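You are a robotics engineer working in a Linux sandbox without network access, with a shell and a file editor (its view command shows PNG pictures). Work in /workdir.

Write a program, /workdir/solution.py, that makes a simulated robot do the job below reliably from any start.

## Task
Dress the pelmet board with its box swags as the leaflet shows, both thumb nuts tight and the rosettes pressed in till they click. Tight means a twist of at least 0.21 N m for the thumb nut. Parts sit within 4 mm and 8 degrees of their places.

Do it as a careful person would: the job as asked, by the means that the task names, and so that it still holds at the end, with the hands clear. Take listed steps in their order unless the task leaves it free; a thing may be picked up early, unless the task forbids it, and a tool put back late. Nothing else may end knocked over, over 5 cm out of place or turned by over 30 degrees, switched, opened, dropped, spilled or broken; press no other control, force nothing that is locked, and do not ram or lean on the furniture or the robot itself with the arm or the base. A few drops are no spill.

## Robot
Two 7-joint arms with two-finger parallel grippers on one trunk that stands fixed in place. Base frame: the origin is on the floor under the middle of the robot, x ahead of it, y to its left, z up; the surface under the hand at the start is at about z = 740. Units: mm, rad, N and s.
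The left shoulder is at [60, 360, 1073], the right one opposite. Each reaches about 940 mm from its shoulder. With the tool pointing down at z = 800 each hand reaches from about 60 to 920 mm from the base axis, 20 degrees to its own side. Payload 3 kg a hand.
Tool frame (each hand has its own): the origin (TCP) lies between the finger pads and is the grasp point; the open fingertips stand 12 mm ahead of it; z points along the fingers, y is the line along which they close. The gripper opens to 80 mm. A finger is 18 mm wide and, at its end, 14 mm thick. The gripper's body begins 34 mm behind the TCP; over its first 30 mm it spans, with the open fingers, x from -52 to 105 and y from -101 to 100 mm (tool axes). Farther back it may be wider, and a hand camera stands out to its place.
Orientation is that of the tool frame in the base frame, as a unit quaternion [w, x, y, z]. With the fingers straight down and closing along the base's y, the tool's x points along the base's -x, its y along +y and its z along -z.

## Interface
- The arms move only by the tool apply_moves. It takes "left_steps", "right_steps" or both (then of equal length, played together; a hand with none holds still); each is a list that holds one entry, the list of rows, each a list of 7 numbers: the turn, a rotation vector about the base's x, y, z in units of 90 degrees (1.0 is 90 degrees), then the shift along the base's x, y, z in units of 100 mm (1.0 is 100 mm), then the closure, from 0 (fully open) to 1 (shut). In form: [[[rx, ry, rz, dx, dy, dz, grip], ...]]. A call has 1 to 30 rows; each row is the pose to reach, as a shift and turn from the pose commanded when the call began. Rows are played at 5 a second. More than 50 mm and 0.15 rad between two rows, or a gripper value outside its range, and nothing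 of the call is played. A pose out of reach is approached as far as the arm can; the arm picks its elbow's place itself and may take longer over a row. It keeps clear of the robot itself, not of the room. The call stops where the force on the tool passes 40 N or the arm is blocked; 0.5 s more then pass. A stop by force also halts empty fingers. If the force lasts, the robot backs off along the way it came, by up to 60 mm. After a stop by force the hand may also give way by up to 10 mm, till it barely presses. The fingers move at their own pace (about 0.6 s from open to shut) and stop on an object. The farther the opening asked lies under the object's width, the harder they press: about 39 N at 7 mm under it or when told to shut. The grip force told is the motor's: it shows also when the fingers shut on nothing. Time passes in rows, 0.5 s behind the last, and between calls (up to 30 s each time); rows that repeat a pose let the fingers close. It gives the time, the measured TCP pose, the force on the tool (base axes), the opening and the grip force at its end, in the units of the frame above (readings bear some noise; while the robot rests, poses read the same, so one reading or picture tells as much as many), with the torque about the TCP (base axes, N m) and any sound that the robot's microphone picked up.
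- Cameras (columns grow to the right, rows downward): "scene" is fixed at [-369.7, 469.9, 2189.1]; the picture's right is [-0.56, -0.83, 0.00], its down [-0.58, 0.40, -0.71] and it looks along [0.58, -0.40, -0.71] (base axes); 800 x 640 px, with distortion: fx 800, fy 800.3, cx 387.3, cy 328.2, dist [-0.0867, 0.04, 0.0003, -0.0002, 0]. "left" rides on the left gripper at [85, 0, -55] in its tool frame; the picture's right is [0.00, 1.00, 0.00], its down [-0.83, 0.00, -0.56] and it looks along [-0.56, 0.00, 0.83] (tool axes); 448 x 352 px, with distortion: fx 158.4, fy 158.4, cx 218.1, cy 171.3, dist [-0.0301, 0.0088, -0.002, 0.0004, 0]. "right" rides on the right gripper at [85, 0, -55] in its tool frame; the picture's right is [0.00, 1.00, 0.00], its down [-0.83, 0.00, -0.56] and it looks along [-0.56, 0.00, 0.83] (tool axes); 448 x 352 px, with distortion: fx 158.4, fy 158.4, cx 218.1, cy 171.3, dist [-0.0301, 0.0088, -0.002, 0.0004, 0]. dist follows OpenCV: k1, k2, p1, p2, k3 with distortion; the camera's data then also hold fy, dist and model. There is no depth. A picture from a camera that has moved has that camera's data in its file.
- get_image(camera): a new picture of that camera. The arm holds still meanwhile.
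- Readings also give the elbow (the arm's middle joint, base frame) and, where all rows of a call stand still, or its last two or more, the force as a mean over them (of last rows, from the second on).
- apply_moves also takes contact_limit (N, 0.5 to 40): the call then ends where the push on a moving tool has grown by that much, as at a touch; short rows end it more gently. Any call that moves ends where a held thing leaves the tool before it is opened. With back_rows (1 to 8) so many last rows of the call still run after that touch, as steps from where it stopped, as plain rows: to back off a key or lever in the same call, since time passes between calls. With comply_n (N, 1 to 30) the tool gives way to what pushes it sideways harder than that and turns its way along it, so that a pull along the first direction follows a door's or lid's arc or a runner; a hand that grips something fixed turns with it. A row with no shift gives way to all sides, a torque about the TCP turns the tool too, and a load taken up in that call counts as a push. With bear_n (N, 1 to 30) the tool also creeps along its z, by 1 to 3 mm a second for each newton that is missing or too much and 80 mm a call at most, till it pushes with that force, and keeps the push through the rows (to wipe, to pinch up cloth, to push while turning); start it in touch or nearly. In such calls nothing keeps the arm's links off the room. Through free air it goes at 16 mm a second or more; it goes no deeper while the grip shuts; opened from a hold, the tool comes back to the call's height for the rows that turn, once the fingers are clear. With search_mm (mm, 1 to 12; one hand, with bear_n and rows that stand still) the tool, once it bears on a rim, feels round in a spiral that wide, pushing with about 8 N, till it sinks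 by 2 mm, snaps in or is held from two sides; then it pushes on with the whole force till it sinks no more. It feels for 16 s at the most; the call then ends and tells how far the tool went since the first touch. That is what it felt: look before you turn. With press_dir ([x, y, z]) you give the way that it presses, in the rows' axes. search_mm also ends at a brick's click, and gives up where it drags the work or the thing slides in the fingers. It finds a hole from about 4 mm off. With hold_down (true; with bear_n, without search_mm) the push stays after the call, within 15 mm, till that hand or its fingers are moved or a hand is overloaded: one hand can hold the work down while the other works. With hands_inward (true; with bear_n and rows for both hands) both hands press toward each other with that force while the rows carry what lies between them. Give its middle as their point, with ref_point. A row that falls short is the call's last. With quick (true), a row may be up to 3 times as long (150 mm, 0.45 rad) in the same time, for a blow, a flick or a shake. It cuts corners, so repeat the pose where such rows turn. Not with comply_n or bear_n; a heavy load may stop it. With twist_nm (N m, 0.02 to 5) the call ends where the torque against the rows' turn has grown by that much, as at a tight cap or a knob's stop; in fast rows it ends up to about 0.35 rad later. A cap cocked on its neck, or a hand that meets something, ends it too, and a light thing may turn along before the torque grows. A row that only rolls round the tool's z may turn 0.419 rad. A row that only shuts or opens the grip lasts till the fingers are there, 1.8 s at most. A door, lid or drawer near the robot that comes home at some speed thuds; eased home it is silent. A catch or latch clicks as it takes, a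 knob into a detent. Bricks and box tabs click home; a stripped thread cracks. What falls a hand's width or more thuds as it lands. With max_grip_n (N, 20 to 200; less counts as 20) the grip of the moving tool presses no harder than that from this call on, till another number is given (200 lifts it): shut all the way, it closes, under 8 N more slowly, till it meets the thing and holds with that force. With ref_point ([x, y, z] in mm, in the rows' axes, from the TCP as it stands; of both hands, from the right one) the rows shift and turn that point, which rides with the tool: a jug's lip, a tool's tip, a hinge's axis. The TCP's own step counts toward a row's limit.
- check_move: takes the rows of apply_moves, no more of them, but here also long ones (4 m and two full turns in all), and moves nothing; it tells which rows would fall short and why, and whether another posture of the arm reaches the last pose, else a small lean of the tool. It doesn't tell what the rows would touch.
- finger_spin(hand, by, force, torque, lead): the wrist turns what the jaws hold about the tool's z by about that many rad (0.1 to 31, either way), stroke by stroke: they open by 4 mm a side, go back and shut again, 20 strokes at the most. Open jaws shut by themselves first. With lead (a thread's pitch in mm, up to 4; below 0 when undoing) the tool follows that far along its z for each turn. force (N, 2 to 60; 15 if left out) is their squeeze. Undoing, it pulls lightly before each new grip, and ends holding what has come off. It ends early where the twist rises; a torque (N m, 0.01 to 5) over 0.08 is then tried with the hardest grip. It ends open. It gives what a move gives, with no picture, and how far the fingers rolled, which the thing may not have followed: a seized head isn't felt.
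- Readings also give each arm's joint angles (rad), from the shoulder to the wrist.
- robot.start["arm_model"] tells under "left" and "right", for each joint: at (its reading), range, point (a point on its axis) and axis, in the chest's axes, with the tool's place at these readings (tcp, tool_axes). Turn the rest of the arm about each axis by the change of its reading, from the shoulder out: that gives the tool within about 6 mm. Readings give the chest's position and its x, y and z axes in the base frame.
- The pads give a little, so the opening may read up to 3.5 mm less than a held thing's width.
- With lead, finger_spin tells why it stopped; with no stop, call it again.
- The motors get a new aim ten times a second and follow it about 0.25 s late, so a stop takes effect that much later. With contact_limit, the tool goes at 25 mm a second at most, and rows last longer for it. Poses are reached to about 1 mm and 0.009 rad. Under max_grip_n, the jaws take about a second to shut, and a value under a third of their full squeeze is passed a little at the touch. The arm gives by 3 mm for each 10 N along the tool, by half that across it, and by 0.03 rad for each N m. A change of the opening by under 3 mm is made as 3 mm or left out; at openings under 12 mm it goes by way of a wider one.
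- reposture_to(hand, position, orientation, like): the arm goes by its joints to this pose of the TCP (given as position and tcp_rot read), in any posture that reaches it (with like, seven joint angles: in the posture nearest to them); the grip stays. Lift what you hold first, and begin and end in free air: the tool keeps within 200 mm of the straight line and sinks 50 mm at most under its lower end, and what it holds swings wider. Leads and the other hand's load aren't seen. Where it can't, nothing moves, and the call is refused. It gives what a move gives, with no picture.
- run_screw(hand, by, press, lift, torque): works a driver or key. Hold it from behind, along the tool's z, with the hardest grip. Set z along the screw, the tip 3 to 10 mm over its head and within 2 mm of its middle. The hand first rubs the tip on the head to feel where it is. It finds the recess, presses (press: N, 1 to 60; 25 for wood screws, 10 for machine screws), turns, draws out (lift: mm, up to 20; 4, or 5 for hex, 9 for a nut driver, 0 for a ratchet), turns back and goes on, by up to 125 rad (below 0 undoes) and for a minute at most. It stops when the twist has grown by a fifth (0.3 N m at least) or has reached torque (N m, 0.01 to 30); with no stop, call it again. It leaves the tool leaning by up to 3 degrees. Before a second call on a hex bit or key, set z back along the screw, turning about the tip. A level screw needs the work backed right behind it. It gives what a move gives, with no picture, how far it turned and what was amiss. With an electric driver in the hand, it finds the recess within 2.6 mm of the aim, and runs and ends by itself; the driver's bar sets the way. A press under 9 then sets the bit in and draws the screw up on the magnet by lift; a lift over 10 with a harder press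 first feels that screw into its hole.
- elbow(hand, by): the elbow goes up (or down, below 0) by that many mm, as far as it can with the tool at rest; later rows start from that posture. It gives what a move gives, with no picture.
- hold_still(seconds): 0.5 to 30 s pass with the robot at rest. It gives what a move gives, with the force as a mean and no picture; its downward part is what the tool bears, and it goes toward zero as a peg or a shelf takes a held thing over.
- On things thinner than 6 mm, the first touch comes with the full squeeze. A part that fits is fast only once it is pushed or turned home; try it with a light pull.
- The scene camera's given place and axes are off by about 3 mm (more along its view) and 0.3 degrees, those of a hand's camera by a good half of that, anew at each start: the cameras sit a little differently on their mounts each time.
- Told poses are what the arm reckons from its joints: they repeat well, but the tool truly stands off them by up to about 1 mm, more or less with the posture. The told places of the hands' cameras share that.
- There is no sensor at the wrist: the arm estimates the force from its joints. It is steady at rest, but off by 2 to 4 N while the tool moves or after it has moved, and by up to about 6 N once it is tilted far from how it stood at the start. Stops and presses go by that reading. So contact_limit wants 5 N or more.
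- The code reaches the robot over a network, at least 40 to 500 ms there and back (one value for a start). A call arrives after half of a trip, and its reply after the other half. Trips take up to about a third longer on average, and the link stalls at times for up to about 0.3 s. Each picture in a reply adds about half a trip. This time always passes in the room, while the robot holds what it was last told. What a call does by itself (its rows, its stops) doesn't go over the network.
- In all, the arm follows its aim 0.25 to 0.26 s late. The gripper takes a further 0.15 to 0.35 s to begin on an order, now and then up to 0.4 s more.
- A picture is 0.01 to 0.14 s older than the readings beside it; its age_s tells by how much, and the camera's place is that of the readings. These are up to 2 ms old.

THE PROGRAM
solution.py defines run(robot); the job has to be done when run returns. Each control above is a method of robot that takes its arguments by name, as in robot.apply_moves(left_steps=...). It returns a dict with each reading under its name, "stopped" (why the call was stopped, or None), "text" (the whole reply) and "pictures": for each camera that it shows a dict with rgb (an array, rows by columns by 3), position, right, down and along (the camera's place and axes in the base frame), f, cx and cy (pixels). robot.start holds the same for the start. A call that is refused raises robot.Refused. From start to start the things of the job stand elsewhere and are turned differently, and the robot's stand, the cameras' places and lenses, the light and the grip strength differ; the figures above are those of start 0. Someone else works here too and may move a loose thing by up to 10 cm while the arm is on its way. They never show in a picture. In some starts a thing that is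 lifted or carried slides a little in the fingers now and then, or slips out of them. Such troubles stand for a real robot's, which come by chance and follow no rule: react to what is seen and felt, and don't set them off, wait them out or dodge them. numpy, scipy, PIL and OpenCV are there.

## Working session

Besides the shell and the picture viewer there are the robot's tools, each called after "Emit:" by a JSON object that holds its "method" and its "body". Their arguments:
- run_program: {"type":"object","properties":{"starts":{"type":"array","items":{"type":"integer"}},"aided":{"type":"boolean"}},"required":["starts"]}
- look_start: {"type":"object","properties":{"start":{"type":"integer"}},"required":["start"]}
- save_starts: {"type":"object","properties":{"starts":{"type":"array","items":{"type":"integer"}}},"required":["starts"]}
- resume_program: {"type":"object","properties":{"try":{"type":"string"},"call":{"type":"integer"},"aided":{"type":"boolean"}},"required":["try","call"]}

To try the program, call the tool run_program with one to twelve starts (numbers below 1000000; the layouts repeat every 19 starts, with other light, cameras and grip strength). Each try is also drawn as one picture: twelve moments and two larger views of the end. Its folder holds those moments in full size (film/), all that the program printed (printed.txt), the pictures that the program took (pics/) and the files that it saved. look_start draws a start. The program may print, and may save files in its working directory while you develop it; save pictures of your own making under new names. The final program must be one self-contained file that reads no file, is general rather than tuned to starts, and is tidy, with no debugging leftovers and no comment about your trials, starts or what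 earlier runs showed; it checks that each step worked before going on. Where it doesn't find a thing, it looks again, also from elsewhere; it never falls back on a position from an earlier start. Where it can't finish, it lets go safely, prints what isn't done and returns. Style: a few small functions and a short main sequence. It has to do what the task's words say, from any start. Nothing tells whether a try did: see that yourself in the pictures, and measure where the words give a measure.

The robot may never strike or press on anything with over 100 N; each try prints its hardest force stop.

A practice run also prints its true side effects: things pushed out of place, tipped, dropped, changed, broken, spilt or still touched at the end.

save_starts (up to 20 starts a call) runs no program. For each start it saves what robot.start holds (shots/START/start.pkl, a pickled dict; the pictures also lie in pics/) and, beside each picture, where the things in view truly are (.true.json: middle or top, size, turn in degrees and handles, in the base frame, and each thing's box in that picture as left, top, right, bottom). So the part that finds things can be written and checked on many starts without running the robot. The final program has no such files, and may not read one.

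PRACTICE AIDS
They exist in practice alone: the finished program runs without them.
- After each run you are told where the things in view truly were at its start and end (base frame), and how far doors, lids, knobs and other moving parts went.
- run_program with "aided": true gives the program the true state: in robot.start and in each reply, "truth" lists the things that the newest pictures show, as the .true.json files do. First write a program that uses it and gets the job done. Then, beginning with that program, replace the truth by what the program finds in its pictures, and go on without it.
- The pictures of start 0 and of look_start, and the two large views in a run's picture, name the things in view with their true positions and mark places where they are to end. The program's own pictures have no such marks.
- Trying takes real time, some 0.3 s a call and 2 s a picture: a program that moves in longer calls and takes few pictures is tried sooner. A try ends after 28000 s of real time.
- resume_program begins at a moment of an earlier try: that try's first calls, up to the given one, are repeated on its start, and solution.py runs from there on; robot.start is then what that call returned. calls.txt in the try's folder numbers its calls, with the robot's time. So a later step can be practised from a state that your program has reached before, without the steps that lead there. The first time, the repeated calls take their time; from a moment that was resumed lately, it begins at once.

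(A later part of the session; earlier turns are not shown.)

```bash
cd /workdir && cat src/p4.py src/p5.py
```

```text
# ---------------------------------------------------------------- the bench

TRIES = 4
TABLE_LOOKOUTS = (-130, 0), (-130, 110), (-130, -110), (-60, 0)

Grip = namedtuple('Grip', 'arm tool width')    # tool: its pose in the frame of the part


def rack_lookouts(*sides):
    return [(x, side * y) for x, y in ((-60, 400), (-130, 330), (-40, 520)) for side in sides]


class Bench:
    """Both arms, what is known of the things on the bench, and the search for stored parts."""

    def __init__(self, robot):
        self.sounds = []
        self.arms = [Arm(robot, name, self.sounds) for name in ('right', 'left')]
        self.board, self.racks, self.placed = None, [], []

    def local(self, T):
        return (inv(self.board) @ T)[:3, 3]

    def count(self, kind):
        return sum(other is kind for other, _ in self.placed)

    def clicked(self):
        return any('snap' in sound for sound in self.sounds)

    def other(self, arm):
        return self.arms[arm is self.arms[0]]

    def obstacles(self, parts=()):
        """The solids of the bench, of the parts in place and of further parts, each a kind and a pose."""
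        return [carry(self.board, solid) for solid in FIXTURES] + self.racks + bodies([*self.placed, *parts])

    def for_both(self, tool, width=0):
        return [Grip(arm, tool, width) for arm in self.arms]

    def choose(self, grips, *places):
        """The first of the nearer arm's grips that reaches all places easily. The other arm makes way."""
        def effort(grip):
            return (max(EASY_REACH, *(grip.arm.stretch(T @ grip.tool) for T in places)),
                    max(norm(T[:3, 3] - grip.arm.shoulder) for T in places))

        grip = min(grips, key=effort)
        self.other(grip.arm).park()
        return grip

    def look_from(self, place):
        arm = self.choose(self.for_both(DOWN), place).arm
        arm.open()
        arm.travel(place @ DOWN)
        return arm.look()

    def first_views(self):
        yield from [arm.view() for arm in self.arms]
        for yaw in (0, -45, 45, -90, 90):
            yield self.look_from(pose(yaw=yaw) @ pose(520, 0, SAFE_Z + 140))

    def find_board(self):
        """Finds the long red strip from afar, then the row of pegs behind it."""
        level = pose(z=LEDGE_Z + STRIP.rest)
        for view in self.first_views():
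            strip = search(view, STRIP.shape[:1], level, (-200, 900), (-900, 900), np.arange(-90, 90, 3), cell=5)[0]
            if strip.shares[0] < 0.7:
                continue
            near = at_height(strip.pose, LEDGE_Z)
            if near[:2, 0] @ near[:2, 3] < 0:
                near = near @ pose(-26, yaw=180)
            for x in (30, -30):
                view = self.look_from(near @ pose(x, 0, 130))
                pegs = search(view, peg_shape(PEG_YS), near, (-40, 260), (-160, 160), np.arange(-30, 31))[0]
                if pegs.shares.mean() > 0.7:
                    self.board = pegs.pose
                    return
        raise Trouble('the board is not to be seen')

    def look_out(self, x, y):
        return self.look_from(self.board @ pose(x, y, 150 if abs(y) > 250 else 110))

    def spot(self, kind, view, y):
        """Poses of the stored parts of a kind that a view from that far along the board shows."""
        area = ((-260, -25), (y - 300, y + 300)) if abs(y) < 250 else ((-300, 150), np.sign(y) * np.r_[250, 700])
        yaws = [0] if kind is NUT else np.arange(-40, 41, 2 if kind is STRIP else 5)
        fits = search(view, kind.shape, raised(self.board, kind.rest), *area, yaws)
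        found = [part.pose for part in fits if is_a(kind, view, part)][:1 if kind is STRIP else 2]
        self.racks += [carry(part, solid) for part in found for solid in kind.rack]
        return found

    def find(self, kind, lookouts, count=1):
        """Poses of the stored parts of a kind; looks from one place after another till it sees enough."""
        found = []
        for x, y in lookouts:
            found = max(self.spot(kind, self.look_out(x, y), y), found, key=len)
            if len(found) >= count:
                break
        if not found:
            raise Lost(f'no {kind.name} is to be seen')
        return found[:count]


def bodies(parts):
    return [carry(T, solid) for kind, T in parts for solid in kind.body]


def is_a(kind, view, part):
    """Whether a fit is good. From above, a tail looks much like the bell."""
    if kind is BELL and fit(view, TAILS[1].shape, part.pose, LYING).shares[0] > part.shares[0]:
        return False
    return part.shares[0] > 0.45 and part.shares[0] + (0.65 if kind is STRIP else part.shares[1:].min()) > 1.15


def home_in(arm, kind, part, stand):
    """Looks at a part from close by (stand: the tool's pose in its frame) till it is seen to lie still."""
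    arm.travel(part @ stand)
    for _ in range(TRIES):
        view = arm.look()
        close = fit(view, kind.shape, part, LYING)
        if not is_a(kind, view, close):
            break
        if distance(close.pose, part) < 4:
            return close.pose
        part = close.pose
        arm.creep(part @ stand)
    raise Lost(f'the {kind.name} is not where it was')


def check_placed(arm, kind, seat):
    """Rises from a part that it has let go, and sees whether that sits in its place."""
    arm.move(raised(arm.tool, 45), stride=15)
    placed = fit(arm.look(), kind.shape, seat, SEATED)
    if placed.shares[:3].mean() < 0.45 or distance(placed.pose, seat) > 3:
        raise Trouble(f'the {kind.name} does not sit in its place')


# ---------------------------------------------------------------- a part in the hand

SLIDES = [pose()] + [slide for side in SIDES for slide in (
    pose(pitch=6 * side), pose(5 * side), pose(z=5 * side), pose(pitch=12 * side), pose(yaw=6 * side))]


class Load:
    """Grips a part from close by. It then knows how that lies in the fingers, and the way it has come."""

    def __init__(self, kind, part, grip, touch=False):
        self.kind, self.origin, self.route, self.grip = kind, part, [], grip
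        self.arm, self.held = grip.arm, inv(grip.tool)
        self.arm.open(grip.width + PLAY)
        self.arm.creep(raised(self.goal(part), 6 * touch))
        if touch:
            self.arm.sink(12, force=5)
        self.held[::2, 3] = (inv(self.arm.tool) @ part)[::2, 3]
        self.arm.open(0)
        self.arm.load = self
        if not self.in_fingers():
            self.release()
            self.arm.move(self.arm.tool @ pose(z=-WAY_IN), stride=15)
            raise Lost(f'the fingers missed the {kind.name}')

    def in_fingers(self):
        width = self.grip.width
        return max(width / 3 if self.kind is ROSETTE else width - 8, 4) < self.arm.opening < width + 8

    def squeezed(self):
        """The part as it is in the fingers: the soft rosette gives."""
        squash = min(self.arm.opening / self.grip.width, 1) if self.kind is ROSETTE else 1
        change = inv(self.held) @ np.diag([1, squash, 1, 1]) @ self.held
        return self.kind._replace(shape=moved(change, self.kind.shape), body=[carry(change, solid) for solid in self.kind.body])

    def goal(self, place):
        """The tool's pose that brings the part to a place."""
        return place @ inv(self.held)

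    def carry(self, *places, **options):
        """Takes the part along a route, the first leg slowly."""
        for place in places:
            self.arm.move(self.goal(place), stride=35 if self.route else 5, **options)
            self.route.append(place)

    def swing(self, place):
        """Turns the part over in free air, from where there is no straight way back."""
        self.arm.swing(self.goal(place))
        self.origin, self.route = None, [place]

    def release(self):
        self.arm.load = None
        self.arm.open(self.grip.width + 9)

    def set_down(self, place):
        self.arm.move(raised(self.goal(place), 16), stride=10, contact_limit=10)
        self.arm.sink(20)
        self.release()
        self.arm.move(self.arm.tool @ pose(z=-30), stride=15)

    def put_back(self, board):
        """Takes the part back the way it came, or else lays it on the bare table beside the racks."""
        if not self.in_fingers():
            return self.release()
        for place in reversed(self.route):
            self.arm.move(self.goal(place), stride=25)
        if self.origin is not None:
            return self.set_down(self.origin)
        over = board @ pose(-100, 510 * self.arm.side, 280, yaw=65 * self.arm.side) @ pose(pitch=-35) @ DOWN
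        self.arm.swing(over)
        with suppress(Trouble):
            self.arm.creep(raised(over, TABLE_Z - 250))
        self.release()

    def measure(self, view):
        """Sees how the part lies in the fingers now. A hint of a slide is trusted less than the grip."""
        tool, shape, fits = self.arm.tool, moved(self.held, self.squeezed().shape), []
        for slide in SLIDES if self.in_fingers() else ():
            fits.append(fit(view, shape, tool @ slide, HELD))
            best = max(fits, key=lambda found: found.shares.sum())
            if best.shares[0] > 0.4 and best.shares[0] + best.shares[1:].max() > 1.3:
                slide = norm(carry(best.pose, shape[0].points) - carry(tool, shape[0].points), axis=1).max()
                if slide < 2.5 and self.kind is not STRIP:
                    best = fit(view, shape, tool, FIRM)
                self.held = inv(tool) @ best.pose @ self.held
                return
        raise Trouble(f'the {self.kind.name} is no longer as it was gripped')

    def height_over(self, seat, span):
        """Of the higher one of two points a span to either side of the origin."""
        return carry(inv(seat) @ self.arm.tool @ self.held, box([0], (-span, span)))[:, 2].max()

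    def put_on(self, locate, engage, span=0):
        """Measures part and seat from the route's end and lowers the part, which engages that far over its seat."""
        arm = self.arm
        for _ in range(TRIES):
            view = arm.look()
            self.measure(view)
            seat = locate(view)
            arm.move(raised(self.goal(seat), engage + 8), stride=10, contact_limit=10)
            arm.move(raised(self.goal(seat), engage + 3), stride=3)
            arm.settle(raised(self.goal(seat), engage + 3), 4 + 1.5 * span)
            if self.lower(seat, engage, span):
                return seat
            arm.move(raised(self.goal(seat), engage + 12), stride=5)
            arm.move(self.goal(self.route[-1]), stride=15)
        raise Trouble(f'the {self.kind.name} does not go on')

    def lower(self, seat, engage, span):
        """Lowers the part, feeling round for the way where it rests on a rim. Returns whether it went on."""
        level = engage - 7 if self.kind is STRIP else -3
        self.arm.sink(self.height_over(seat, 0) - level, force=11)
        if self.kind is not STRIP and self.height_over(seat, 0) > 3.5:
            self.arm.bear(8, search_mm=3)
        if span:
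            self.measure(self.arm.look())
        return self.height_over(seat, span) < max(level, 0) + 3.5


# ---------------------------------------------------------------- fallen parts

SWING_Z = SAFE_Z + 150    # parts are turned over at this height
PAD_PLANE = twist((0, 0, 0, 90, 0, 0))


def sight(view, kind, parts):
    """A view with its clues to a part, given the other parts that are known."""
    return view, clues(view, kind, bodies(parts))


def find_fallen(bench, kind, side):
    """Looks along the whole bench for a part that may lie any way. Returns its pose, the sights and all other parts."""
    views, parts = [], list(bench.placed)
    taken = [kind.name] + [other.name for other, _ in parts]
    for y in (400, 110, -110, -400):
        views.append(bench.look_out(-130 if abs(y) < 250 else -100, y))
        stored = (STRIP, NUT) if abs(y) < 250 else (SWAG, BELL, TAILS[np.sign(y)], ROSETTE)
        parts += [(other, T) for other in stored if other.name not in taken or side * y < -250 or other is ROSETTE
                  for T in bench.spot(other, views[-1], y)]
    sights = [sight(view, kind, parts) for view in views]
    spots = carry(bench.board, box(range(-240, 120, 10), range(-620, 620, 10), np.arange(TABLE_Z, 50, 10)))
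    part, _ = match(sights, kind, guesses(sights, kind, spots), bench.obstacles(parts))
    x, y, _ = bench.local(part @ pose(*middle(kind)))
    for stand in [pose(min(x, -120), y, 50)] + [pose(min(x, -50), y + 30 * side, 110, yaw=-60 * side) for side in SIDES]:
        with suppress(Trouble):
            sights.append(sight(bench.look_from(bench.board @ stand), kind, parts))
    part, quality = match(sights, kind, np.r_[[part], guesses(sights, kind, spots)], bench.obstacles(parts))
    if quality < 0.3:
        raise Trouble(f'the {kind.name} is not to be found on the bench')
    return part, sights, parts


def way_in(part, route, grip):
    """Where the tool goes, from high up to just before the grip."""
    return [route[2] @ grip.tool] + [T @ grip.tool @ pose(z=-WAY_IN) for T in (route[1], part)]


def way_out(bench, kind, part, grip, obstacles, margin):
    """A route that draws a part out of its corner and lifts it clear of everything; or None."""
    tool = part @ grip.tool
    outs = np.array([(0, 0, 10), (-25, 0, 10), (-50, 0, 0), (-50, 0, 25), (-90, 0, 15), (-45, 45, 10), (-45, -45, 10), (-130, 0, 15)])
    for back, out in product((20, 8), outs @ bench.board[:3, :3].T):
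        first = pose(*-back * tool[:3, 2]) @ part
        route = [first, pose(*out) @ first, pose(*out[:2], SWING_Z - tool[2, 3]) @ first]
        way = np.array([pose(*out * share) @ first for share in (0, 0.3, 0.6)] + [raised(route[1], z) for z in range(0, 250, 20)])
        room = clearance(kind.body, way, obstacles)
        if room.min() > -5 and room[4:].min() > 10 and clearance(hand(grip.width), way @ grip.tool, obstacles).min() > margin:
            return route if grip.arm.reaches(*way_in(part, route, grip), tool) else None


def meeting(*grips):
    """A pose of the part at which both arms reach their grips, coming down from either side; or None."""
    right, left = [grip.tool for grip in sorted(grips, key=lambda grip: grip.arm.side)]
    half = np.arccos(np.clip(left[:3, 2] @ right[:3, 2], -1, 1)) / 2
    ways = [(0, -side * np.sin(half), -np.cos(half)) for side in SIDES] + [(0, 0, 0.01)]
    turn = Rotation.align_vectors(ways, [left[:3, 2], right[:3, 2], right[:3, 0] + left[:3, 0]])[0].as_rotvec(degrees=True)
    for pitch in (-20, -45, 5) if half > 0.4 else ():
        place = pose(610, 0, SWING_Z, pitch=pitch) @ twist((0, 0, 0, *turn)) @ pose(*-(left[:3, 3] + right[:3, 3]) / 2)
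        if all(grip.arm.reaches(place @ grip.tool @ pose(z=-130), place @ grip.tool) for grip in grips):
            return place


def plan(bench, kind, part, goals, obstacles):
    """Grips that lead to one of the goal grips, by turns of either arm, and the way out for the first of them."""
    def room(beside):
        return clearance(hand(widths), tools, [carry(beside.tool, solid) for solid in hand(beside.width)])

    def best(arm, merits, count):
        return [Grip(arm, tools[i], widths[i]) for i in np.argsort(-merits)[:count] if merits[i] > 0]

    def chains(margin):
        yield from ([goal] for goal in goals if clearance(hand(goal.width), (part @ goal.tool)[None], obstacles) > margin)
        picks = (free > margin) * (upright > 0.3) * (free.clip(None, 10) + 10 * upright + 6 * firm)
        for goal in goals:
            yield from ([pick, goal] for pick in best(bench.other(goal.arm), picks * (room(goal) > 6), 12))
        for goal in goals:
            for pick in best(goal.arm, picks, 12):
                between = (np.minimum(room(goal), room(pick)) - 6) * firm * (widths + 20)
                yield from ([pick, grip, goal] for grip in best(bench.other(goal.arm), between, 6))

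    tools, widths, firm = any_grips(kind)
    free, upright = clearance(hand(widths), part @ tools, obstacles), -(part @ tools)[:, 2, 2]
    for margin in (4, 1, -2):
        for chain in chains(margin):
            if chain[0].arm.reaches(part @ chain[0].tool) and all(meeting(*pair) is not None for pair in zip(chain, chain[1:])):
                if route := way_out(bench, kind, part, chain[0], obstacles, margin):
                    return chain, route
    raise Trouble(f'the {kind.name} lies out of reach')


def hand_over(load, grip, parts):
    """Passes a part to the other hand."""
    place, giver = meeting(load.grip, grip), load.arm
    load.swing(place)
    grip.arm.open()
    grip.arm.swing(place @ grip.tool @ pose(z=-130))
    try:
        views = [giver.look(), grip.arm.look()]
        grip.arm.move(place @ grip.tool @ pose(z=-WAY_IN), stride=15)
        views.append(grip.arm.look())
        for view in views[1:]:
            view.in_front += views[0].in_front
        place = recheck(load.squeezed(), place, [sight(view, load.kind, parts) for view in views], giver.tool @ PAD_PLANE)
        close = fit(views[-1], load.squeezed().shape, place, SHAKY)
        if grip.tool[2, 2] < -0.8 and is_a(load.kind, views[-1], close):
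            place = close.pose
        taken = Load(load.kind, place, grip)
        taken.origin = None
        load.release()
    finally:
        idle = grip.arm if giver.load else giver
        idle.open()
        idle.move(idle.tool @ pose(z=-130), stride=15)
        idle.park()
    return taken


def retrieve(bench, kind, goals, place):
    """Takes up a fallen part, passes it from hand to hand till one of the goal grips has it, and brings it to a place."""
    part, sights, parts = find_fallen(bench, kind, np.sign(round(bench.local(place)[1])))
    over = at_height(place @ pose(-90), SWING_Z)
    goals = [goal for goal in goals if goal.arm.reaches(over @ goal.tool, place @ goal.tool)] or [bench.choose(goals, place)]
    (pick, *further), route = plan(bench, kind, part, goals, bench.obstacles(parts))
    arm = pick.arm
    bench.other(arm).park()
    arm.open()
    arm.rise()
    way = way_in(part, route, pick)
    arm.swing(way[0])
    try:
        for goal in way[1:]:
            arm.move(goal, stride=15, contact_limit=15)
        sights = sights[-2:] + [sight(arm.look(), kind, parts)]
        load = Load(kind, recheck(kind, part, sights, pose(*carry(part, middle(kind))[0])), pick)
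    except Trouble:
        for goal in reversed(way):
            arm.move(goal, stride=15)
        raise
    load.carry(*route, contact_limit=20)
    for grip in further:
        load = hand_over(load, grip, parts)
    load.swing(over)
    load.carry(place)
    return load
```

```bash
cd /workdir && cat src/p6.py; cat dev/log.py dev/drop.py dev/x24.py dev/x26.py
```

```text
# ---------------------------------------------------------------- the steps

FRONT_X = -125        # the strip is gripped with its holes this far before the pegs
NUT_ROW_X = -195      # nuts that lie in its way wait this far before the pegs
THREAD_LEAD, THREAD_RUN = 1.25, 7.3
NUT_GRIP, NUT_WIDTH = pose(z=2.3) @ DOWN, 29
TIGHT = 0.4           # N m


def plate_grips(bench, kind):
    """Across the plate's depth, beside the stud that stands behind a swag; or leaning, for a long reach."""
    plate = kind.shape[0].points
    centre, (depth, length, _) = plate[:, 0].mean(), np.ptp(plate, axis=0)
    aside = 24 if kind is SWAG else 0
    grips = [Grip(arm, pose(centre, aside * arm.side, 5, yaw=-90 * arm.side) @ DOWN, depth) for arm in bench.arms]
    if kind is BELL:
        grips += bench.for_both(pose(centre + 4, 0, 6, yaw=180, pitch=-25) @ DOWN, length)
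    return grips


def unrack(bench, kind, lookouts, seat):
    """Takes a swag, tail or bell off its rack and along the front of the board, no higher than it has to go."""
    part, = bench.find(kind, lookouts)
    grip = bench.choose(plate_grips(bench, kind), part, seat)
    part = home_in(grip.arm, kind, part, raised(grip.tool, 45))
    load, side = Load(kind, part, grip), np.sign(bench.local(part)[1])
    if kind is SWAG:
        route = [part @ pose(-6, 0, 25), part @ pose(-6, -190 * side, 25)]
    elif kind is BELL:
        route = [part @ pose(-80, 0, 25), seat @ pose(-70, 0, 10)]
    else:
        route = [part @ pose(-42, 0, 25), part @ pose(-80, -20 * side, 25, yaw=-25 * side), seat @ pose(-70, 0, 10, yaw=-25 * side)]
    load.carry(raised(part, 22), *route)
    return load


def hang(bench, kind, y, lookouts):
    """Hangs a swag, tail or bell on the two pegs around y."""
    def locate(view):
        pegs = fit(view, peg_shape([peg for peg in PEG_YS if abs(peg - y) < 40]), bench.board, FIXED)
        return (pegs.pose if pegs.shares.max() > 0.6 else bench.board) @ pose(0, y, PLATE_SEAT)

    seat = bench.board @ pose(0, y, PLATE_SEAT)
    before = seat @ pose(-42, 0, 26)
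    try:
        load = unrack(bench, kind, lookouts, seat)
        load.carry(before)
    except Lost:
        load = retrieve(bench, kind, plate_grips(bench, kind), before)
    seat = load.put_on(locate, engage=11, span=18)
    load.release()
    check_placed(load.arm, kind, seat)
    bench.placed.append((kind, seat))


def grip_nut(bench, nut, place, near):
    """Grips a nut with the hand turned clear of everything; in a corner leaning, beside a batten by the upper rim."""
    def room(nuts, tool, shallow):
        way_down = [clearance(hand(80), raised(nuts @ tool @ pose(z=-WAY_IN), z), obstacles) for z in range(0, 240, 40)]
        return np.min([clearance(hand(NUT_WIDTH), nuts @ tool, obstacles) + 2 * shallow, *way_down], axis=0)

    arm, obstacles = bench.choose(bench.for_both(NUT_GRIP), nut, place).arm, bench.obstacles(near)[1:]
    for shallow, lean in product((False, True), (0, 12, 24)):
        tool = pose(z=6 * shallow + lean / 15 - 4.7, pitch=-lean) @ pose(z=7) @ DOWN
        nuts = bench.board @ pose(*bench.local(nut)) @ [pose(yaw=yaw) for yaw in sorted(range(-90, 91, 10), key=abs)]
        free = room(nuts, tool, shallow).clip(0, 8)
        if free.max() > 3:
            try:
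                kind, nut = NUT, home_in(arm, NUT, nuts[free.argmax()], tool @ pose(z=-WAY_IN))
            except Lost:
                kind, nut = UPTURNED_NUT, home_in(arm, UPTURNED_NUT, nuts[free.argmax()], tool @ pose(z=-WAY_IN))
            if room(nut[None], tool, shallow) > 1.5:
                return Load(kind, nut, Grip(arm, tool, NUT_WIDTH), touch=shallow)
    raise Trouble('the thumb nut lies out of reach')


def clear_nuts(bench, strip):
    """Moves the nuts out of the way of the strip, and of the hand that draws and grips it."""
    strip_y = bench.local(strip)[1]
    for _ in range(TRIES):
        nuts = bench.find(NUT, TABLE_LOOKOUTS, 2)
        blocking = [nut for nut in nuts if bench.local(nut)[0] < bench.local(strip)[0]
                    and (bench.local(nut)[0] > NUT_ROW_X + 12 or abs(bench.local(nut)[1] - strip_y) < 100)]
        if not blocking:
            return
        others = [nut for nut in nuts if nut is not blocking[0]]
        places = [bench.board @ pose(NUT_ROW_X, strip_y + y, NUT.rest) for y in (125, -125, 190, -190)]
        place = min(places, key=lambda T: distance(T, blocking[0]) + 1000 * any(distance(T, nut) < 60 for nut in others))
        load = grip_nut(bench, blocking[0], place, [(STRIP, strip)] + [(NUT, nut) for nut in others])
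        load.carry(raised(load.origin, 22), raised(place, 22))
        load.set_down(place)
    raise Trouble('the nuts stay in the way of the strip')


def draw_forward(bench, strip):
    """Hooks the open fingers behind the strip and draws it along its battens."""
    arm, hook, _ = bench.choose(bench.for_both(pose(13, 0, 9.4, pitch=-35) @ DOWN), strip)
    if bench.placed and clearance(hand(80), (strip @ pose(9, 0, 12) @ hook)[None], bodies(bench.placed)) < 2:
        raise Lost('the strip lies under the drapes')
    arm.open()
    strip = home_in(arm, STRIP, strip, pose(-50, 0, 65) @ DOWN)
    arm.move(strip @ pose(-25, 0, 20) @ hook, stride=20)
    arm.creep(strip @ pose(3, 0, 12) @ hook)
    arm.creep(strip @ pose(9) @ hook)
    end = bench.board @ pose(FRONT_X, bench.local(strip)[1], STRIP.rest)
    try:
        arm.move(end @ pose(5) @ hook, stride=4, contact_limit=20)
    finally:
        arm.move(arm.tool @ inv(hook) @ pose(3, 0, 20) @ hook, stride=10)
        arm.move(end @ pose(5, 0, 50) @ DOWN)


def free_strip(bench):
    """Brings the strip so far from the board that the hand can grip it under the hung parts."""
    for _ in range(TRIES):
        strip, = bench.find(STRIP, TABLE_LOOKOUTS)
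        clear_nuts(bench, strip)
        if bench.local(strip)[0] < FRONT_X + 3 and abs(heading(inv(bench.board) @ strip)) < 2.5:
            return strip
        draw_forward(bench, strip)
    raise Trouble('the strip does not come forward')


def strip_grip(bench):
    """Across the strip, off its middle so that the hand passes beside the bell."""
    grips = [Grip(arm, pose(-13, 60 * arm.side, 3.4, yaw=-90 * arm.side) @ DOWN, 52) for arm in bench.arms]
    return bench.choose(grips, bench.board @ pose(STUD_X, 0, STRIP_SEAT))


def survey(bench):
    """Finds the board, and measures it as the hand that will lay the strip on its studs sees it."""
    bench.find_board()
    arm, tool, _ = strip_grip(bench)
    arm.travel(bench.board @ pose(-10, 0, 70) @ tool)
    pegs = fit(arm.look(), peg_shape(PEG_YS), bench.board, FIXED[:5] + (0.5,))
    if np.sum(pegs.shares > 0.7) < 4:
        raise Trouble('the pegs are not to be seen')
    bench.board = pegs.pose


def lay_strip(bench):
    """Threads the strip onto both studs, aiming a little to either side after a miss, and lets it down."""
    seat = bench.board @ pose(STUD_X, 0, STRIP_SEAT)
    aims, before = (seat @ pose(y=y) for y in (0, -1, 1, 0)), seat @ pose(-20, 0, 42)
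    try:
        strip, grip = free_strip(bench), strip_grip(bench)
        strip = home_in(grip.arm, STRIP, strip, pose(-12, 0, 40) @ grip.tool)
        load = Load(STRIP, strip, grip)
        load.carry(raised(strip, 22), strip @ pose(-8, 0, 35), seat @ pose(-160, 0, 42), before)
    except Lost:
        load = retrieve(bench, STRIP, [strip_grip(bench)], before)
    load.put_on(lambda view: next(aims), engage=26, span=STUD_Y)
    load.arm.sink(load.height_over(seat, 0) + 1, force=11)
    load.release()
    check_placed(load.arm, STRIP, seat)
    bench.placed.append((STRIP, seat))


def see_strip(bench, view):
    """The pose of the strip on its studs."""
    strip = fit(view, strip_shape(stud=13.5), bench.board @ pose(STUD_X, 0, STRIP_SEAT), FIXED[:5] + (0.3,))
    if strip.shares[0] < 0.4:
        raise Trouble('the strip is not to be seen on the board')
    return strip.pose


def loose_nuts(bench):
    """The nuts on the table, or else on top of the strip."""
    with suppress(Lost):
        return bench.find(NUT, [*TABLE_LOOKOUTS, *rack_lookouts(1, -1)], 2 - bench.count(NUT))
    for side in SIDES:
        view = bench.look_out(-20, side * STUD_Y)
        fits = search(view, NUT.shape, raised(bench.board, STRIP_SEAT + NUT_SEAT), (-30, 60), (-240, 240), [0])
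        if nuts := [nut.pose for nut in fits if is_a(NUT, view, nut) and all(distance(nut.pose, T) > 20 for _, T in bench.placed)]:
            return nuts
    raise Trouble('no thumb nut is to be seen')


def turn_over(bench, load):
    """Passes an upturned nut to the other hand, which takes it from the other face and crosswise."""
    load.kind, load.held = NUT, load.held @ pose(z=-15, pitch=180, yaw=90)
    load.grip = load.grip._replace(tool=inv(load.held))
    return hand_over(load, Grip(bench.other(load.arm), NUT_GRIP, NUT_WIDTH), bench.placed)


def take_nut(bench, place):
    """Brings a nut to a place over the board, by way of the bare table. There it mends an awkward grip."""
    for _ in range(TRIES):
        nut, *others = sorted(loose_nuts(bench), key=lambda T: bench.local(T)[0])
        load = grip_nut(bench, nut, place, [(NUT, other) for other in others])
        _, y, z = bench.local(nut)
        bare = bench.board @ pose(-150, y.clip(-60, 60), NUT.rest)
        first, aloft = load.origin @ load.grip.tool @ pose(z=-WAY_IN) @ inv(load.grip.tool), z > 0 or abs(y) > 200
        foot = at_height(first, place[2, 3]) if aloft else raised(bare, 30)
        load.carry(first, foot)
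        if load.kind is UPTURNED_NUT:
            load.carry(at_height(foot, SWING_Z))
            load = turn_over(bench, load)
            load.swing(at_height(bare, SWING_Z))
        elif aloft or np.allclose(load.grip.tool, NUT_GRIP):
            load.carry(at_height(foot, place[2, 3]), place)
            return load
        load.set_down(bare)
    raise Trouble('the thumb nut cannot be gripped squarely')


def set_nut(bench, side):
    """Slips a nut over the plain end of a stud."""
    start = pose(0, side * STUD_Y, NUT_SEAT + THREAD_RUN)
    load = take_nut(bench, bench.board @ pose(STUD_X, 0, STRIP_SEAT + 28) @ start)
    seat = load.put_on(lambda view: see_strip(bench, view) @ start, engage=6)
    load.release()
    check_placed(load.arm, NUT, seat)
    bench.placed.append((NUT, raised(seat, -THREAD_RUN)))


def tighten(bench, side):
    """Spins the nut down its stud, stroke by stroke, till the wrist feels it tight."""
    seat = bench.board @ pose(STUD_X, side * STUD_Y, STRIP_SEAT + NUT_SEAT)
    arm = bench.choose(bench.for_both(NUT_GRIP), seat).arm
    arm.open(46)
    arm.travel(raised(seat @ NUT_GRIP, 50))
    view = arm.look()
    nut = max((fit(view, NUT.shape, raised(seat, height), SEATED) for height in (0, THREAD_RUN)),
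              key=lambda found: found.shares.mean())
    if not is_a(NUT, view, nut):
        raise Trouble('the thumb nut is not on its stud')
    axis = bench.board @ pose(*bench.local(nut.pose)) @ NUT_GRIP
    arm.creep(axis)
    for _ in range(6):
        stopped = arm.call('finger_spin', hand=arm.name, by=31, lead=THREAD_LEAD, torque=TIGHT, force=15)
        arm.closure = 1 - arm.opening / 80
        if stopped:
            break
        arm.move(at_height(axis, arm.tool[2, 3]))
    check_placed(arm, NUT, seat)
    if 'torque' not in str(stopped):
        raise Trouble('the thumb nut does not get tight')


def set_rosette(bench, side):
    """Takes a rosette by its arm and sets its peg into a square hole of the strip."""
    socket = pose(SOCKET_X, side * SOCKET_Y, ROSETTE_SEAT)
    seat = bench.board @ pose(STUD_X, 0, STRIP_SEAT) @ socket
    before = seat @ pose(-10, -30 * side, 40)
    grips = [grip for lean in (0, -6) for grip in bench.for_both(pose(1.8, 0, -2.8, pitch=lean) @ pose(z=12) @ DOWN, 12.2)]
    try:
        part = max(bench.find(ROSETTE, rack_lookouts(-1, 1), 2 - bench.count(ROSETTE)), key=lambda T: distance(T, bench.board))
        grip = bench.choose(grips, part, seat)
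        load = Load(ROSETTE, home_in(grip.arm, ROSETTE, part, raised(grip.tool, 50)), grip, touch=True)
        load.carry(raised(part, 22), raised(part, 80), at_height(part @ pose(-70), before[2, 3]), before @ pose(-90), before)
    except Lost:
        load = retrieve(bench, ROSETTE, bench.for_both(pose(-27, 0, 1) @ DOWN, 12.2), before)
    bench.sounds.clear()
    seat = load.put_on(lambda view: see_strip(bench, view) @ socket, engage=10)
    load.release()
    check_placed(load.arm, ROSETTE, seat)
    bench.placed.append((ROSETTE, seat))


def press_rosette(bench, side):
    """Presses on the rosette's arm with the shut fingertips, ever harder, till it clicks."""
    if bench.clicked():
        return
    seat = bench.board @ pose(STUD_X + SOCKET_X, side * SOCKET_Y, STRIP_SEAT + ROSETTE_SEAT)
    arm, tips, _ = bench.choose(bench.for_both(pose(z=12) @ DOWN), seat)
    arm.travel(raised(seat @ tips, 30))
    arm.open(0)
    arm.creep(raised(seat @ tips, 7))
    arm.sink(10, force=5)
    for force in (12, 18, 27):
        if not bench.clicked():
            arm.bear(force)
    check_placed(arm, ROSETTE, seat)
    if not bench.clicked():
        raise Trouble('the rosette does not click in')


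def attempt(step, bench, *arguments):
    """Does a step. Where that goes wrong, it puts down what is held and begins anew."""
    for tries_left in reversed(range(TRIES + 2)):
        try:
            return step(bench, *arguments)
        except Trouble as trouble:
            print(f'{trouble}; {tries_left} more tries')
            for arm in bench.arms:
                if arm.load:
                    with suppress(Trouble):
                        arm.load.put_back(bench.board)
            if not tries_left:
                raise


STEPS = [('finding the board', survey),
         ('drawing the strip forward', free_strip),
         ('the left swag', hang, SWAG, SWAG_Y, rack_lookouts(1)),
         ('the right swag', hang, SWAG, -SWAG_Y, rack_lookouts(-1)),
         ('the bell', hang, BELL, 0, rack_lookouts(1, -1)),
         ('the left tail', hang, TAILS[1], TAIL_Y, rack_lookouts(1)),
         ('the right tail', hang, TAILS[-1], -TAIL_Y, rack_lookouts(-1)),
         ('the cover strip', lay_strip),
         ('the right thumb nut', set_nut, -1),
         ('tightening it', tighten, -1),
         ('the left thumb nut', set_nut, 1),
         ('tightening it', tighten, 1),
         ('the left rosette', set_rosette, 1),
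         ('pressing it in', press_rosette, 1),
         ('the right rosette', set_rosette, -1),
         ('pressing it in', press_rosette, -1)]


def run(robot):
    bench = Bench(robot)
    for number, (_, step, *arguments) in enumerate(STEPS):
        try:
            attempt(step, bench, *arguments)
        except (Trouble, robot.Refused) as trouble:
            print(f'Gave up: {trouble}. Not done:', ', '.join(name for name, *_ in STEPS[number:]))
            break
    for arm in bench.arms:
        with suppress(Trouble, robot.Refused):
            arm.park()


# ================= development logging (not part of the final program) =================
import pickle, sys
np.set_printoptions(suppress=True, precision=2, linewidth=200)
_LOG = open('log.txt', 'w', buffering=1)
_print = print
def _log(*a): _print(*a, file=_LOG)
_S = {'n': 0, 'bench': None, 'calls': 0, 'truth': {}}
def _six(T): return np.r_[T[:3, 3], Rotation.from_matrix(T[:3, :3]).as_rotvec(degrees=True)]
def _loc(T):
    b = _S['bench']
    return _six(T if b is None or b.board is None else inv(b.board) @ T)
_call, _view, _fit, _attempt, _binit, _search = Arm.call, Arm.view, fit, attempt, Bench.__init__, search
def _Bench(self, robot):
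    _binit(self, robot); _S['bench'] = self; _truth(self.arms[0], robot.start)
Bench.__init__ = _Bench
def call(self, control, **a):
    try: r = _call(self, control, **a); _S['calls'] += 1
    except self.robot.Refused as e: _log('!! refused', control, e); raise
    l = self.reply; who = sys._getframe(2).f_code.co_name
    q = l[self.name + '_joint angles']
    if q[3] > 3.0: _log(f"      q c{_S['calls']} {who}", np.array(q), _loc(self.tool)[:3])
    if r or l.get('heard') or control == 'finger_spin' or who in ('sink', 'open', 'bear'):
        _log(f"  c{_S['calls']} t{l['clock']:.0f} {self.name[0]} {who}/{control[:6]}", _loc(self.tool @ DOWN), 'F', l[self.name + '_force'], 'o', self.opening, l.get('heard') or '', (r or '').replace('the force on the tool changed by as much as was asked', 'touch').replace('stopped in ', '').split(';')[0][:110], l.get('fingers rolled') or '')
    return r
def _truth(self, l):
    for t in l.get('truth', []):
        old = _S['truth'].setdefault(t['name'], [])
        c = np.r_[t['centre'], t['yaw'], t['tilt']]
        if not any(norm(o[:3] - c[:3]) < 1.5 and abs(o[4] - c[4]) < 1.5 for o in old):
            old.append(c)
            if _S['calls'] > 1: _log('      TRUTH', t['name'], c, 'tool', self.tool[:3, 3])
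Arm.call = call
def look(self):
    l = self.robot.get_image(camera=self.name); _S['calls'] += 1
    self.picture = l['pictures'][self.name]; old = self.tool
    self.tool = camera_pose(self.picture) @ self.mount
    if distance(old, self.tool) > 1.2: _log('      drift', _six(inv(old) @ self.tool))
    self.truth = l.get('truth'); _truth(self, l)
    return self.view()
Arm.look = look
def view(self):
    v = _view(self); _S['n'] += 1; v.n = _S['n']
    pickle.dump(dict(pic=self.picture, tool=self.tool, err=self.eye_error(), hand=self.name, opening=self.opening, board=_S['bench'].board, truth=getattr(self, 'truth', None)), open(f'v{v.n:03d}.pkl', 'wb'))
    return v
Arm.view = view
def fit(view, shape, guess, slack):
    f = _fit(view, shape, guess, slack); who = sys._getframe(1).f_code.co_name
    if who == '<listcomp>': who = 'measure'
    if who == '<genexpr>': who = 'onstud'
    if slack is FIRM: who = 'firm'
    if who not in ('search', 'view', 'is_a', 'firm'):
        _log(f"  c{_S['calls']} v{view.n} {who}", 'at', _loc(f.pose) if who not in ('measure', 'firm') else '', 'moved', _six(inv(guess) @ f.pose), f.shares)
        _S.setdefault('fits', []).append((view.n, who, [tuple(o) for o in shape], guess, slack, f.pose)); pickle.dump(_S['fits'], open('fits.pkl', 'wb'))
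    return f
def search(view, shape, *a, **k):
    r = _search(view, shape, *a, **k)
    if sys._getframe(2).f_code.co_name != '<listcomp>': _log(f"  c{_S['calls']} v{view.n} search", ' | '.join(f'{_loc(f.pose)[[0, 1, 5]].round(1)} {f.shares.round(1)}' for f in r[:3]))
    return r
def attempt(step, bench, *a):
    _log('==', step.__name__, [getattr(x, 'name', x) for x in a[:2]], 'call', _S['calls'])
    r = _attempt(step, bench, *a)
    if step is survey: _log('   board', _six(bench.board), 'eye', [arm.eye_error() for arm in bench.arms])
    return r
def print(*a): _log('!!', *a); _print(f"c{_S['calls']}", *a)
_measure = Load.measure
def measure(self, view):
    _S.setdefault('held', []).append((view.n, self.kind.name, self.arm.name, self.held.copy(), self.arm.opening)); pickle.dump(_S['held'], open('held.pkl', 'wb'))
    return _measure(self, view)
Load.measure = measure
import time
_find_fallen, _plan, _recheck, _match, _sight = find_fallen, plan, recheck, match, sight
def _desc(kind, T):
    L = inv(_S['bench'].board) @ T
    return f"centre {carry(L, middle(kind))[0].round(0)} up {L[2, :3].round(2)}"
def _true(kind, T):
    c = carry(T, middle(kind))[0]; ts = [t for arm in _S['bench'].arms for t in getattr(arm, 'truth', None) or [] if kind.name in t['name']]
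    if not ts: return ''
    t = min(ts, key=lambda t: norm(t['centre'] - c))
    return f"TRUE {carry(inv(_S['bench'].board), t['centre'])[0].round(0)} tilt {t['tilt']} vs {np.degrees(np.arccos(T[2, 2])):.0f}"
def sight(view, kind, parts):
    _S['parts'] = [(k.name, k.body, T) for k, T in parts]; return _sight(view, kind, parts)
def match(sights, kind, poses, *a, **k):
    t = time.process_time(); T, q = _match(sights, kind, poses, *a, **k)
    _log(f"  c{_S['calls']} match v{[v.n for v, _ in sights]} q {q:.2f}", _desc(kind, T), _true(kind, T), ('moved %s' % _six(inv(poses[0]) @ T).round(1)) if len(poses) < 9 else '', f'{time.process_time() - t:.0f}s')
    _S.setdefault('matches', []).append(([v.n for v, _ in sights], kind.name, kind.body, None, T, poses[0], [np.int8(c[0] * 100) for _, c in sights], _S.get('parts'), [v.in_front for v, _ in sights])); pickle.dump(_S['matches'], open('matches.pkl', 'wb'))
    return T, q
def recheck(kind, part, sights, plane):
    T = _recheck(kind, part, sights, plane)
    _log(f"  c{_S['calls']} match v{[v.n for v, _ in sights]} RE", _desc(kind, T), _true(kind, T), 'moved %s' % _six(inv(part) @ T).round(0))
    _S.setdefault('matches', []).append(([v.n for v, _ in sights], kind.name, kind.body, None, T, part, [np.int8(c[0] * 100) for _, c in sights], _S.get('parts'), [v.in_front for v, _ in sights])); pickle.dump(_S['matches'], open('matches.pkl', 'wb'))
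    return T
def plan(bench, kind, part, goals, obstacles):
    t = time.process_time()
    _S.setdefault('plans', []).append((kind.name, kind.body, part, [(g.arm.name, g.tool, g.width) for g in goals], obstacles, bench.board, {k: bench.arms[0].robot.start[k] for k in bench.arms[0].robot.start if k != 'truth'})); pickle.dump(_S['plans'], open('plans.pkl', 'wb'))
    chain, route = _plan(bench, kind, part, goals, obstacles)
    _log('   PLAN', [(g.arm.name[0], g.tool[:3, 3].round(0).tolist(), g.tool[:3, 2].round(1).tolist(), round(g.width)) for g in chain], 'down', (part @ chain[0].tool)[:3, 2].round(2), 'out', (_S['bench'].local(route[1]) - _S['bench'].local(part)).round(0), f'{time.process_time() - t:.0f}s')
    return chain, route

_move0 = Arm.move
def _audit(self, goal, stride=40, **options):
    b = _S['bench']
    if b.board is not None and min(goal[2, 3], self.tool[2, 3]) < SAFE_Z + 20 and stride > 5 and 'contact_limit' not in options:
        sh, tu = gap(self.tool, goal); n = int(norm(sh) / 12) + 2; Ts = np.tile(self.tool, (n, 1, 1))
        for k, a in enumerate(np.linspace(0, 1, n)): Ts[k, :3, 3] += a * sh; Ts[k, :3, :3] = Rotation.from_rotvec(a * tu, degrees=True).as_matrix() @ self.tool[:3, :3]
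        c = clearance(PALM, Ts, b.obstacles())
        if c.min() < 5: _log(f"   TIGHT c{_S['calls']} {sys._getframe(1).f_code.co_name}/{sys._getframe(2).f_code.co_name} {c.min():.0f} at", _loc(Ts[c.argmin()])[:3].round(0))
    return _move0(self, goal, stride, **options)
Arm.move = _audit


# ================= drop injector (experiments only) =================
import zlib
_D = {'plan': {}, 'rng': None}
_LEN = {'swag': 380, 'bell': 530, 'tail': 250, 'cover strip': 370, 'thumb nut': 520, 'rosette': 480}
_move = Arm.move
def _drop_move(self, goal, stride=40, **options):
    load = self.load
    if load is None or sys._getframe(1).f_code.co_name != 'carry' or sys._getframe(2).f_code.co_name in ('retrieve', 'clear_nuts'): return _move(self, goal, stride, **options)
    if not hasattr(load, 'left'):
        load.left = _D['rng'].uniform(*_D.get('range', (0.12, 1))) * _LEN[load.kind.name] if _D['plan'].pop(load.kind.name, 0) else 1e9
    d = distance(self.tool, goal)
    if d < load.left: load.left -= d; return _move(self, goal, stride, **options)
    shift, turn = gap(self.tool, goal); rows = int(max(d / 35, norm(turn) / 7)) + 1
    whole = np.r_[turn / 90, shift / 100]; at = int(load.left / d * rows); loose = 1 - min(load.grip.width + 14, 80) / 80
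    path = [(whole * min(r, at + 2, rows) / rows).tolist() + [loose if r > at else 1.0] for r in range(1, at + 5)]
    self.call('apply_moves', **{self.name + '_steps': [path]})
    self.call('hold_still', seconds=1.5)
    _log('   DROP', load.kind.name, 'near', _loc(self.tool @ load.held)[:3].round(0), 'call', _S['calls'])
    self.closure = loose; self.open(0)
    raise Trouble('the held thing left the tool')
Arm.move = _drop_move
def _seed(robot): _D['rng'] = np.random.default_rng(zlib.crc32(np.asarray(robot.start['pictures']['right']['position']).tobytes()))
def _run(robot, steps, names):
    _seed(robot); bench = Bench(robot)
    for number in steps:
        _, step, *a = STEPS[number]
        name = a[0].name if step is hang else {lay_strip: 'cover strip', set_nut: 'thumb nut', set_rosette: 'rosette'}.get(step)
        _D['plan'] = {name: 1} if name in names else {}; _D['kind'] = None
        if step in (tighten, press_rosette) and _D.get('failed') == number - 1: continue
        try: attempt(step, bench, *a)
        except (Trouble, Enough) as t:
            _print('GAVE UP', number, t); _D['kind'] = None; _D['failed'] = number
            if number < 8: break
    else: _print('ALL DONE')
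_retrieve = retrieve
class Enough(Exception): pass
def retrieve(bench, kind, *a):
    _D['n'] = _D.get('n', 0) + 1 if _D.get('kind') is kind else 1
    _D['kind'] = kind
    if _D['n'] > 2: raise Enough('enough')
    return _retrieve(bench, kind, *a)

def run(robot): _run(robot, range(7), ('bell', 'tail'))

def run(robot): _D['range'] = 0.4, 1; _run(robot, (0, 1, 2, 3, 4, 5, 6, 7, 8, 9, 10, 12, 13, 14, 15), ('thumb nut', 'rosette'))
```

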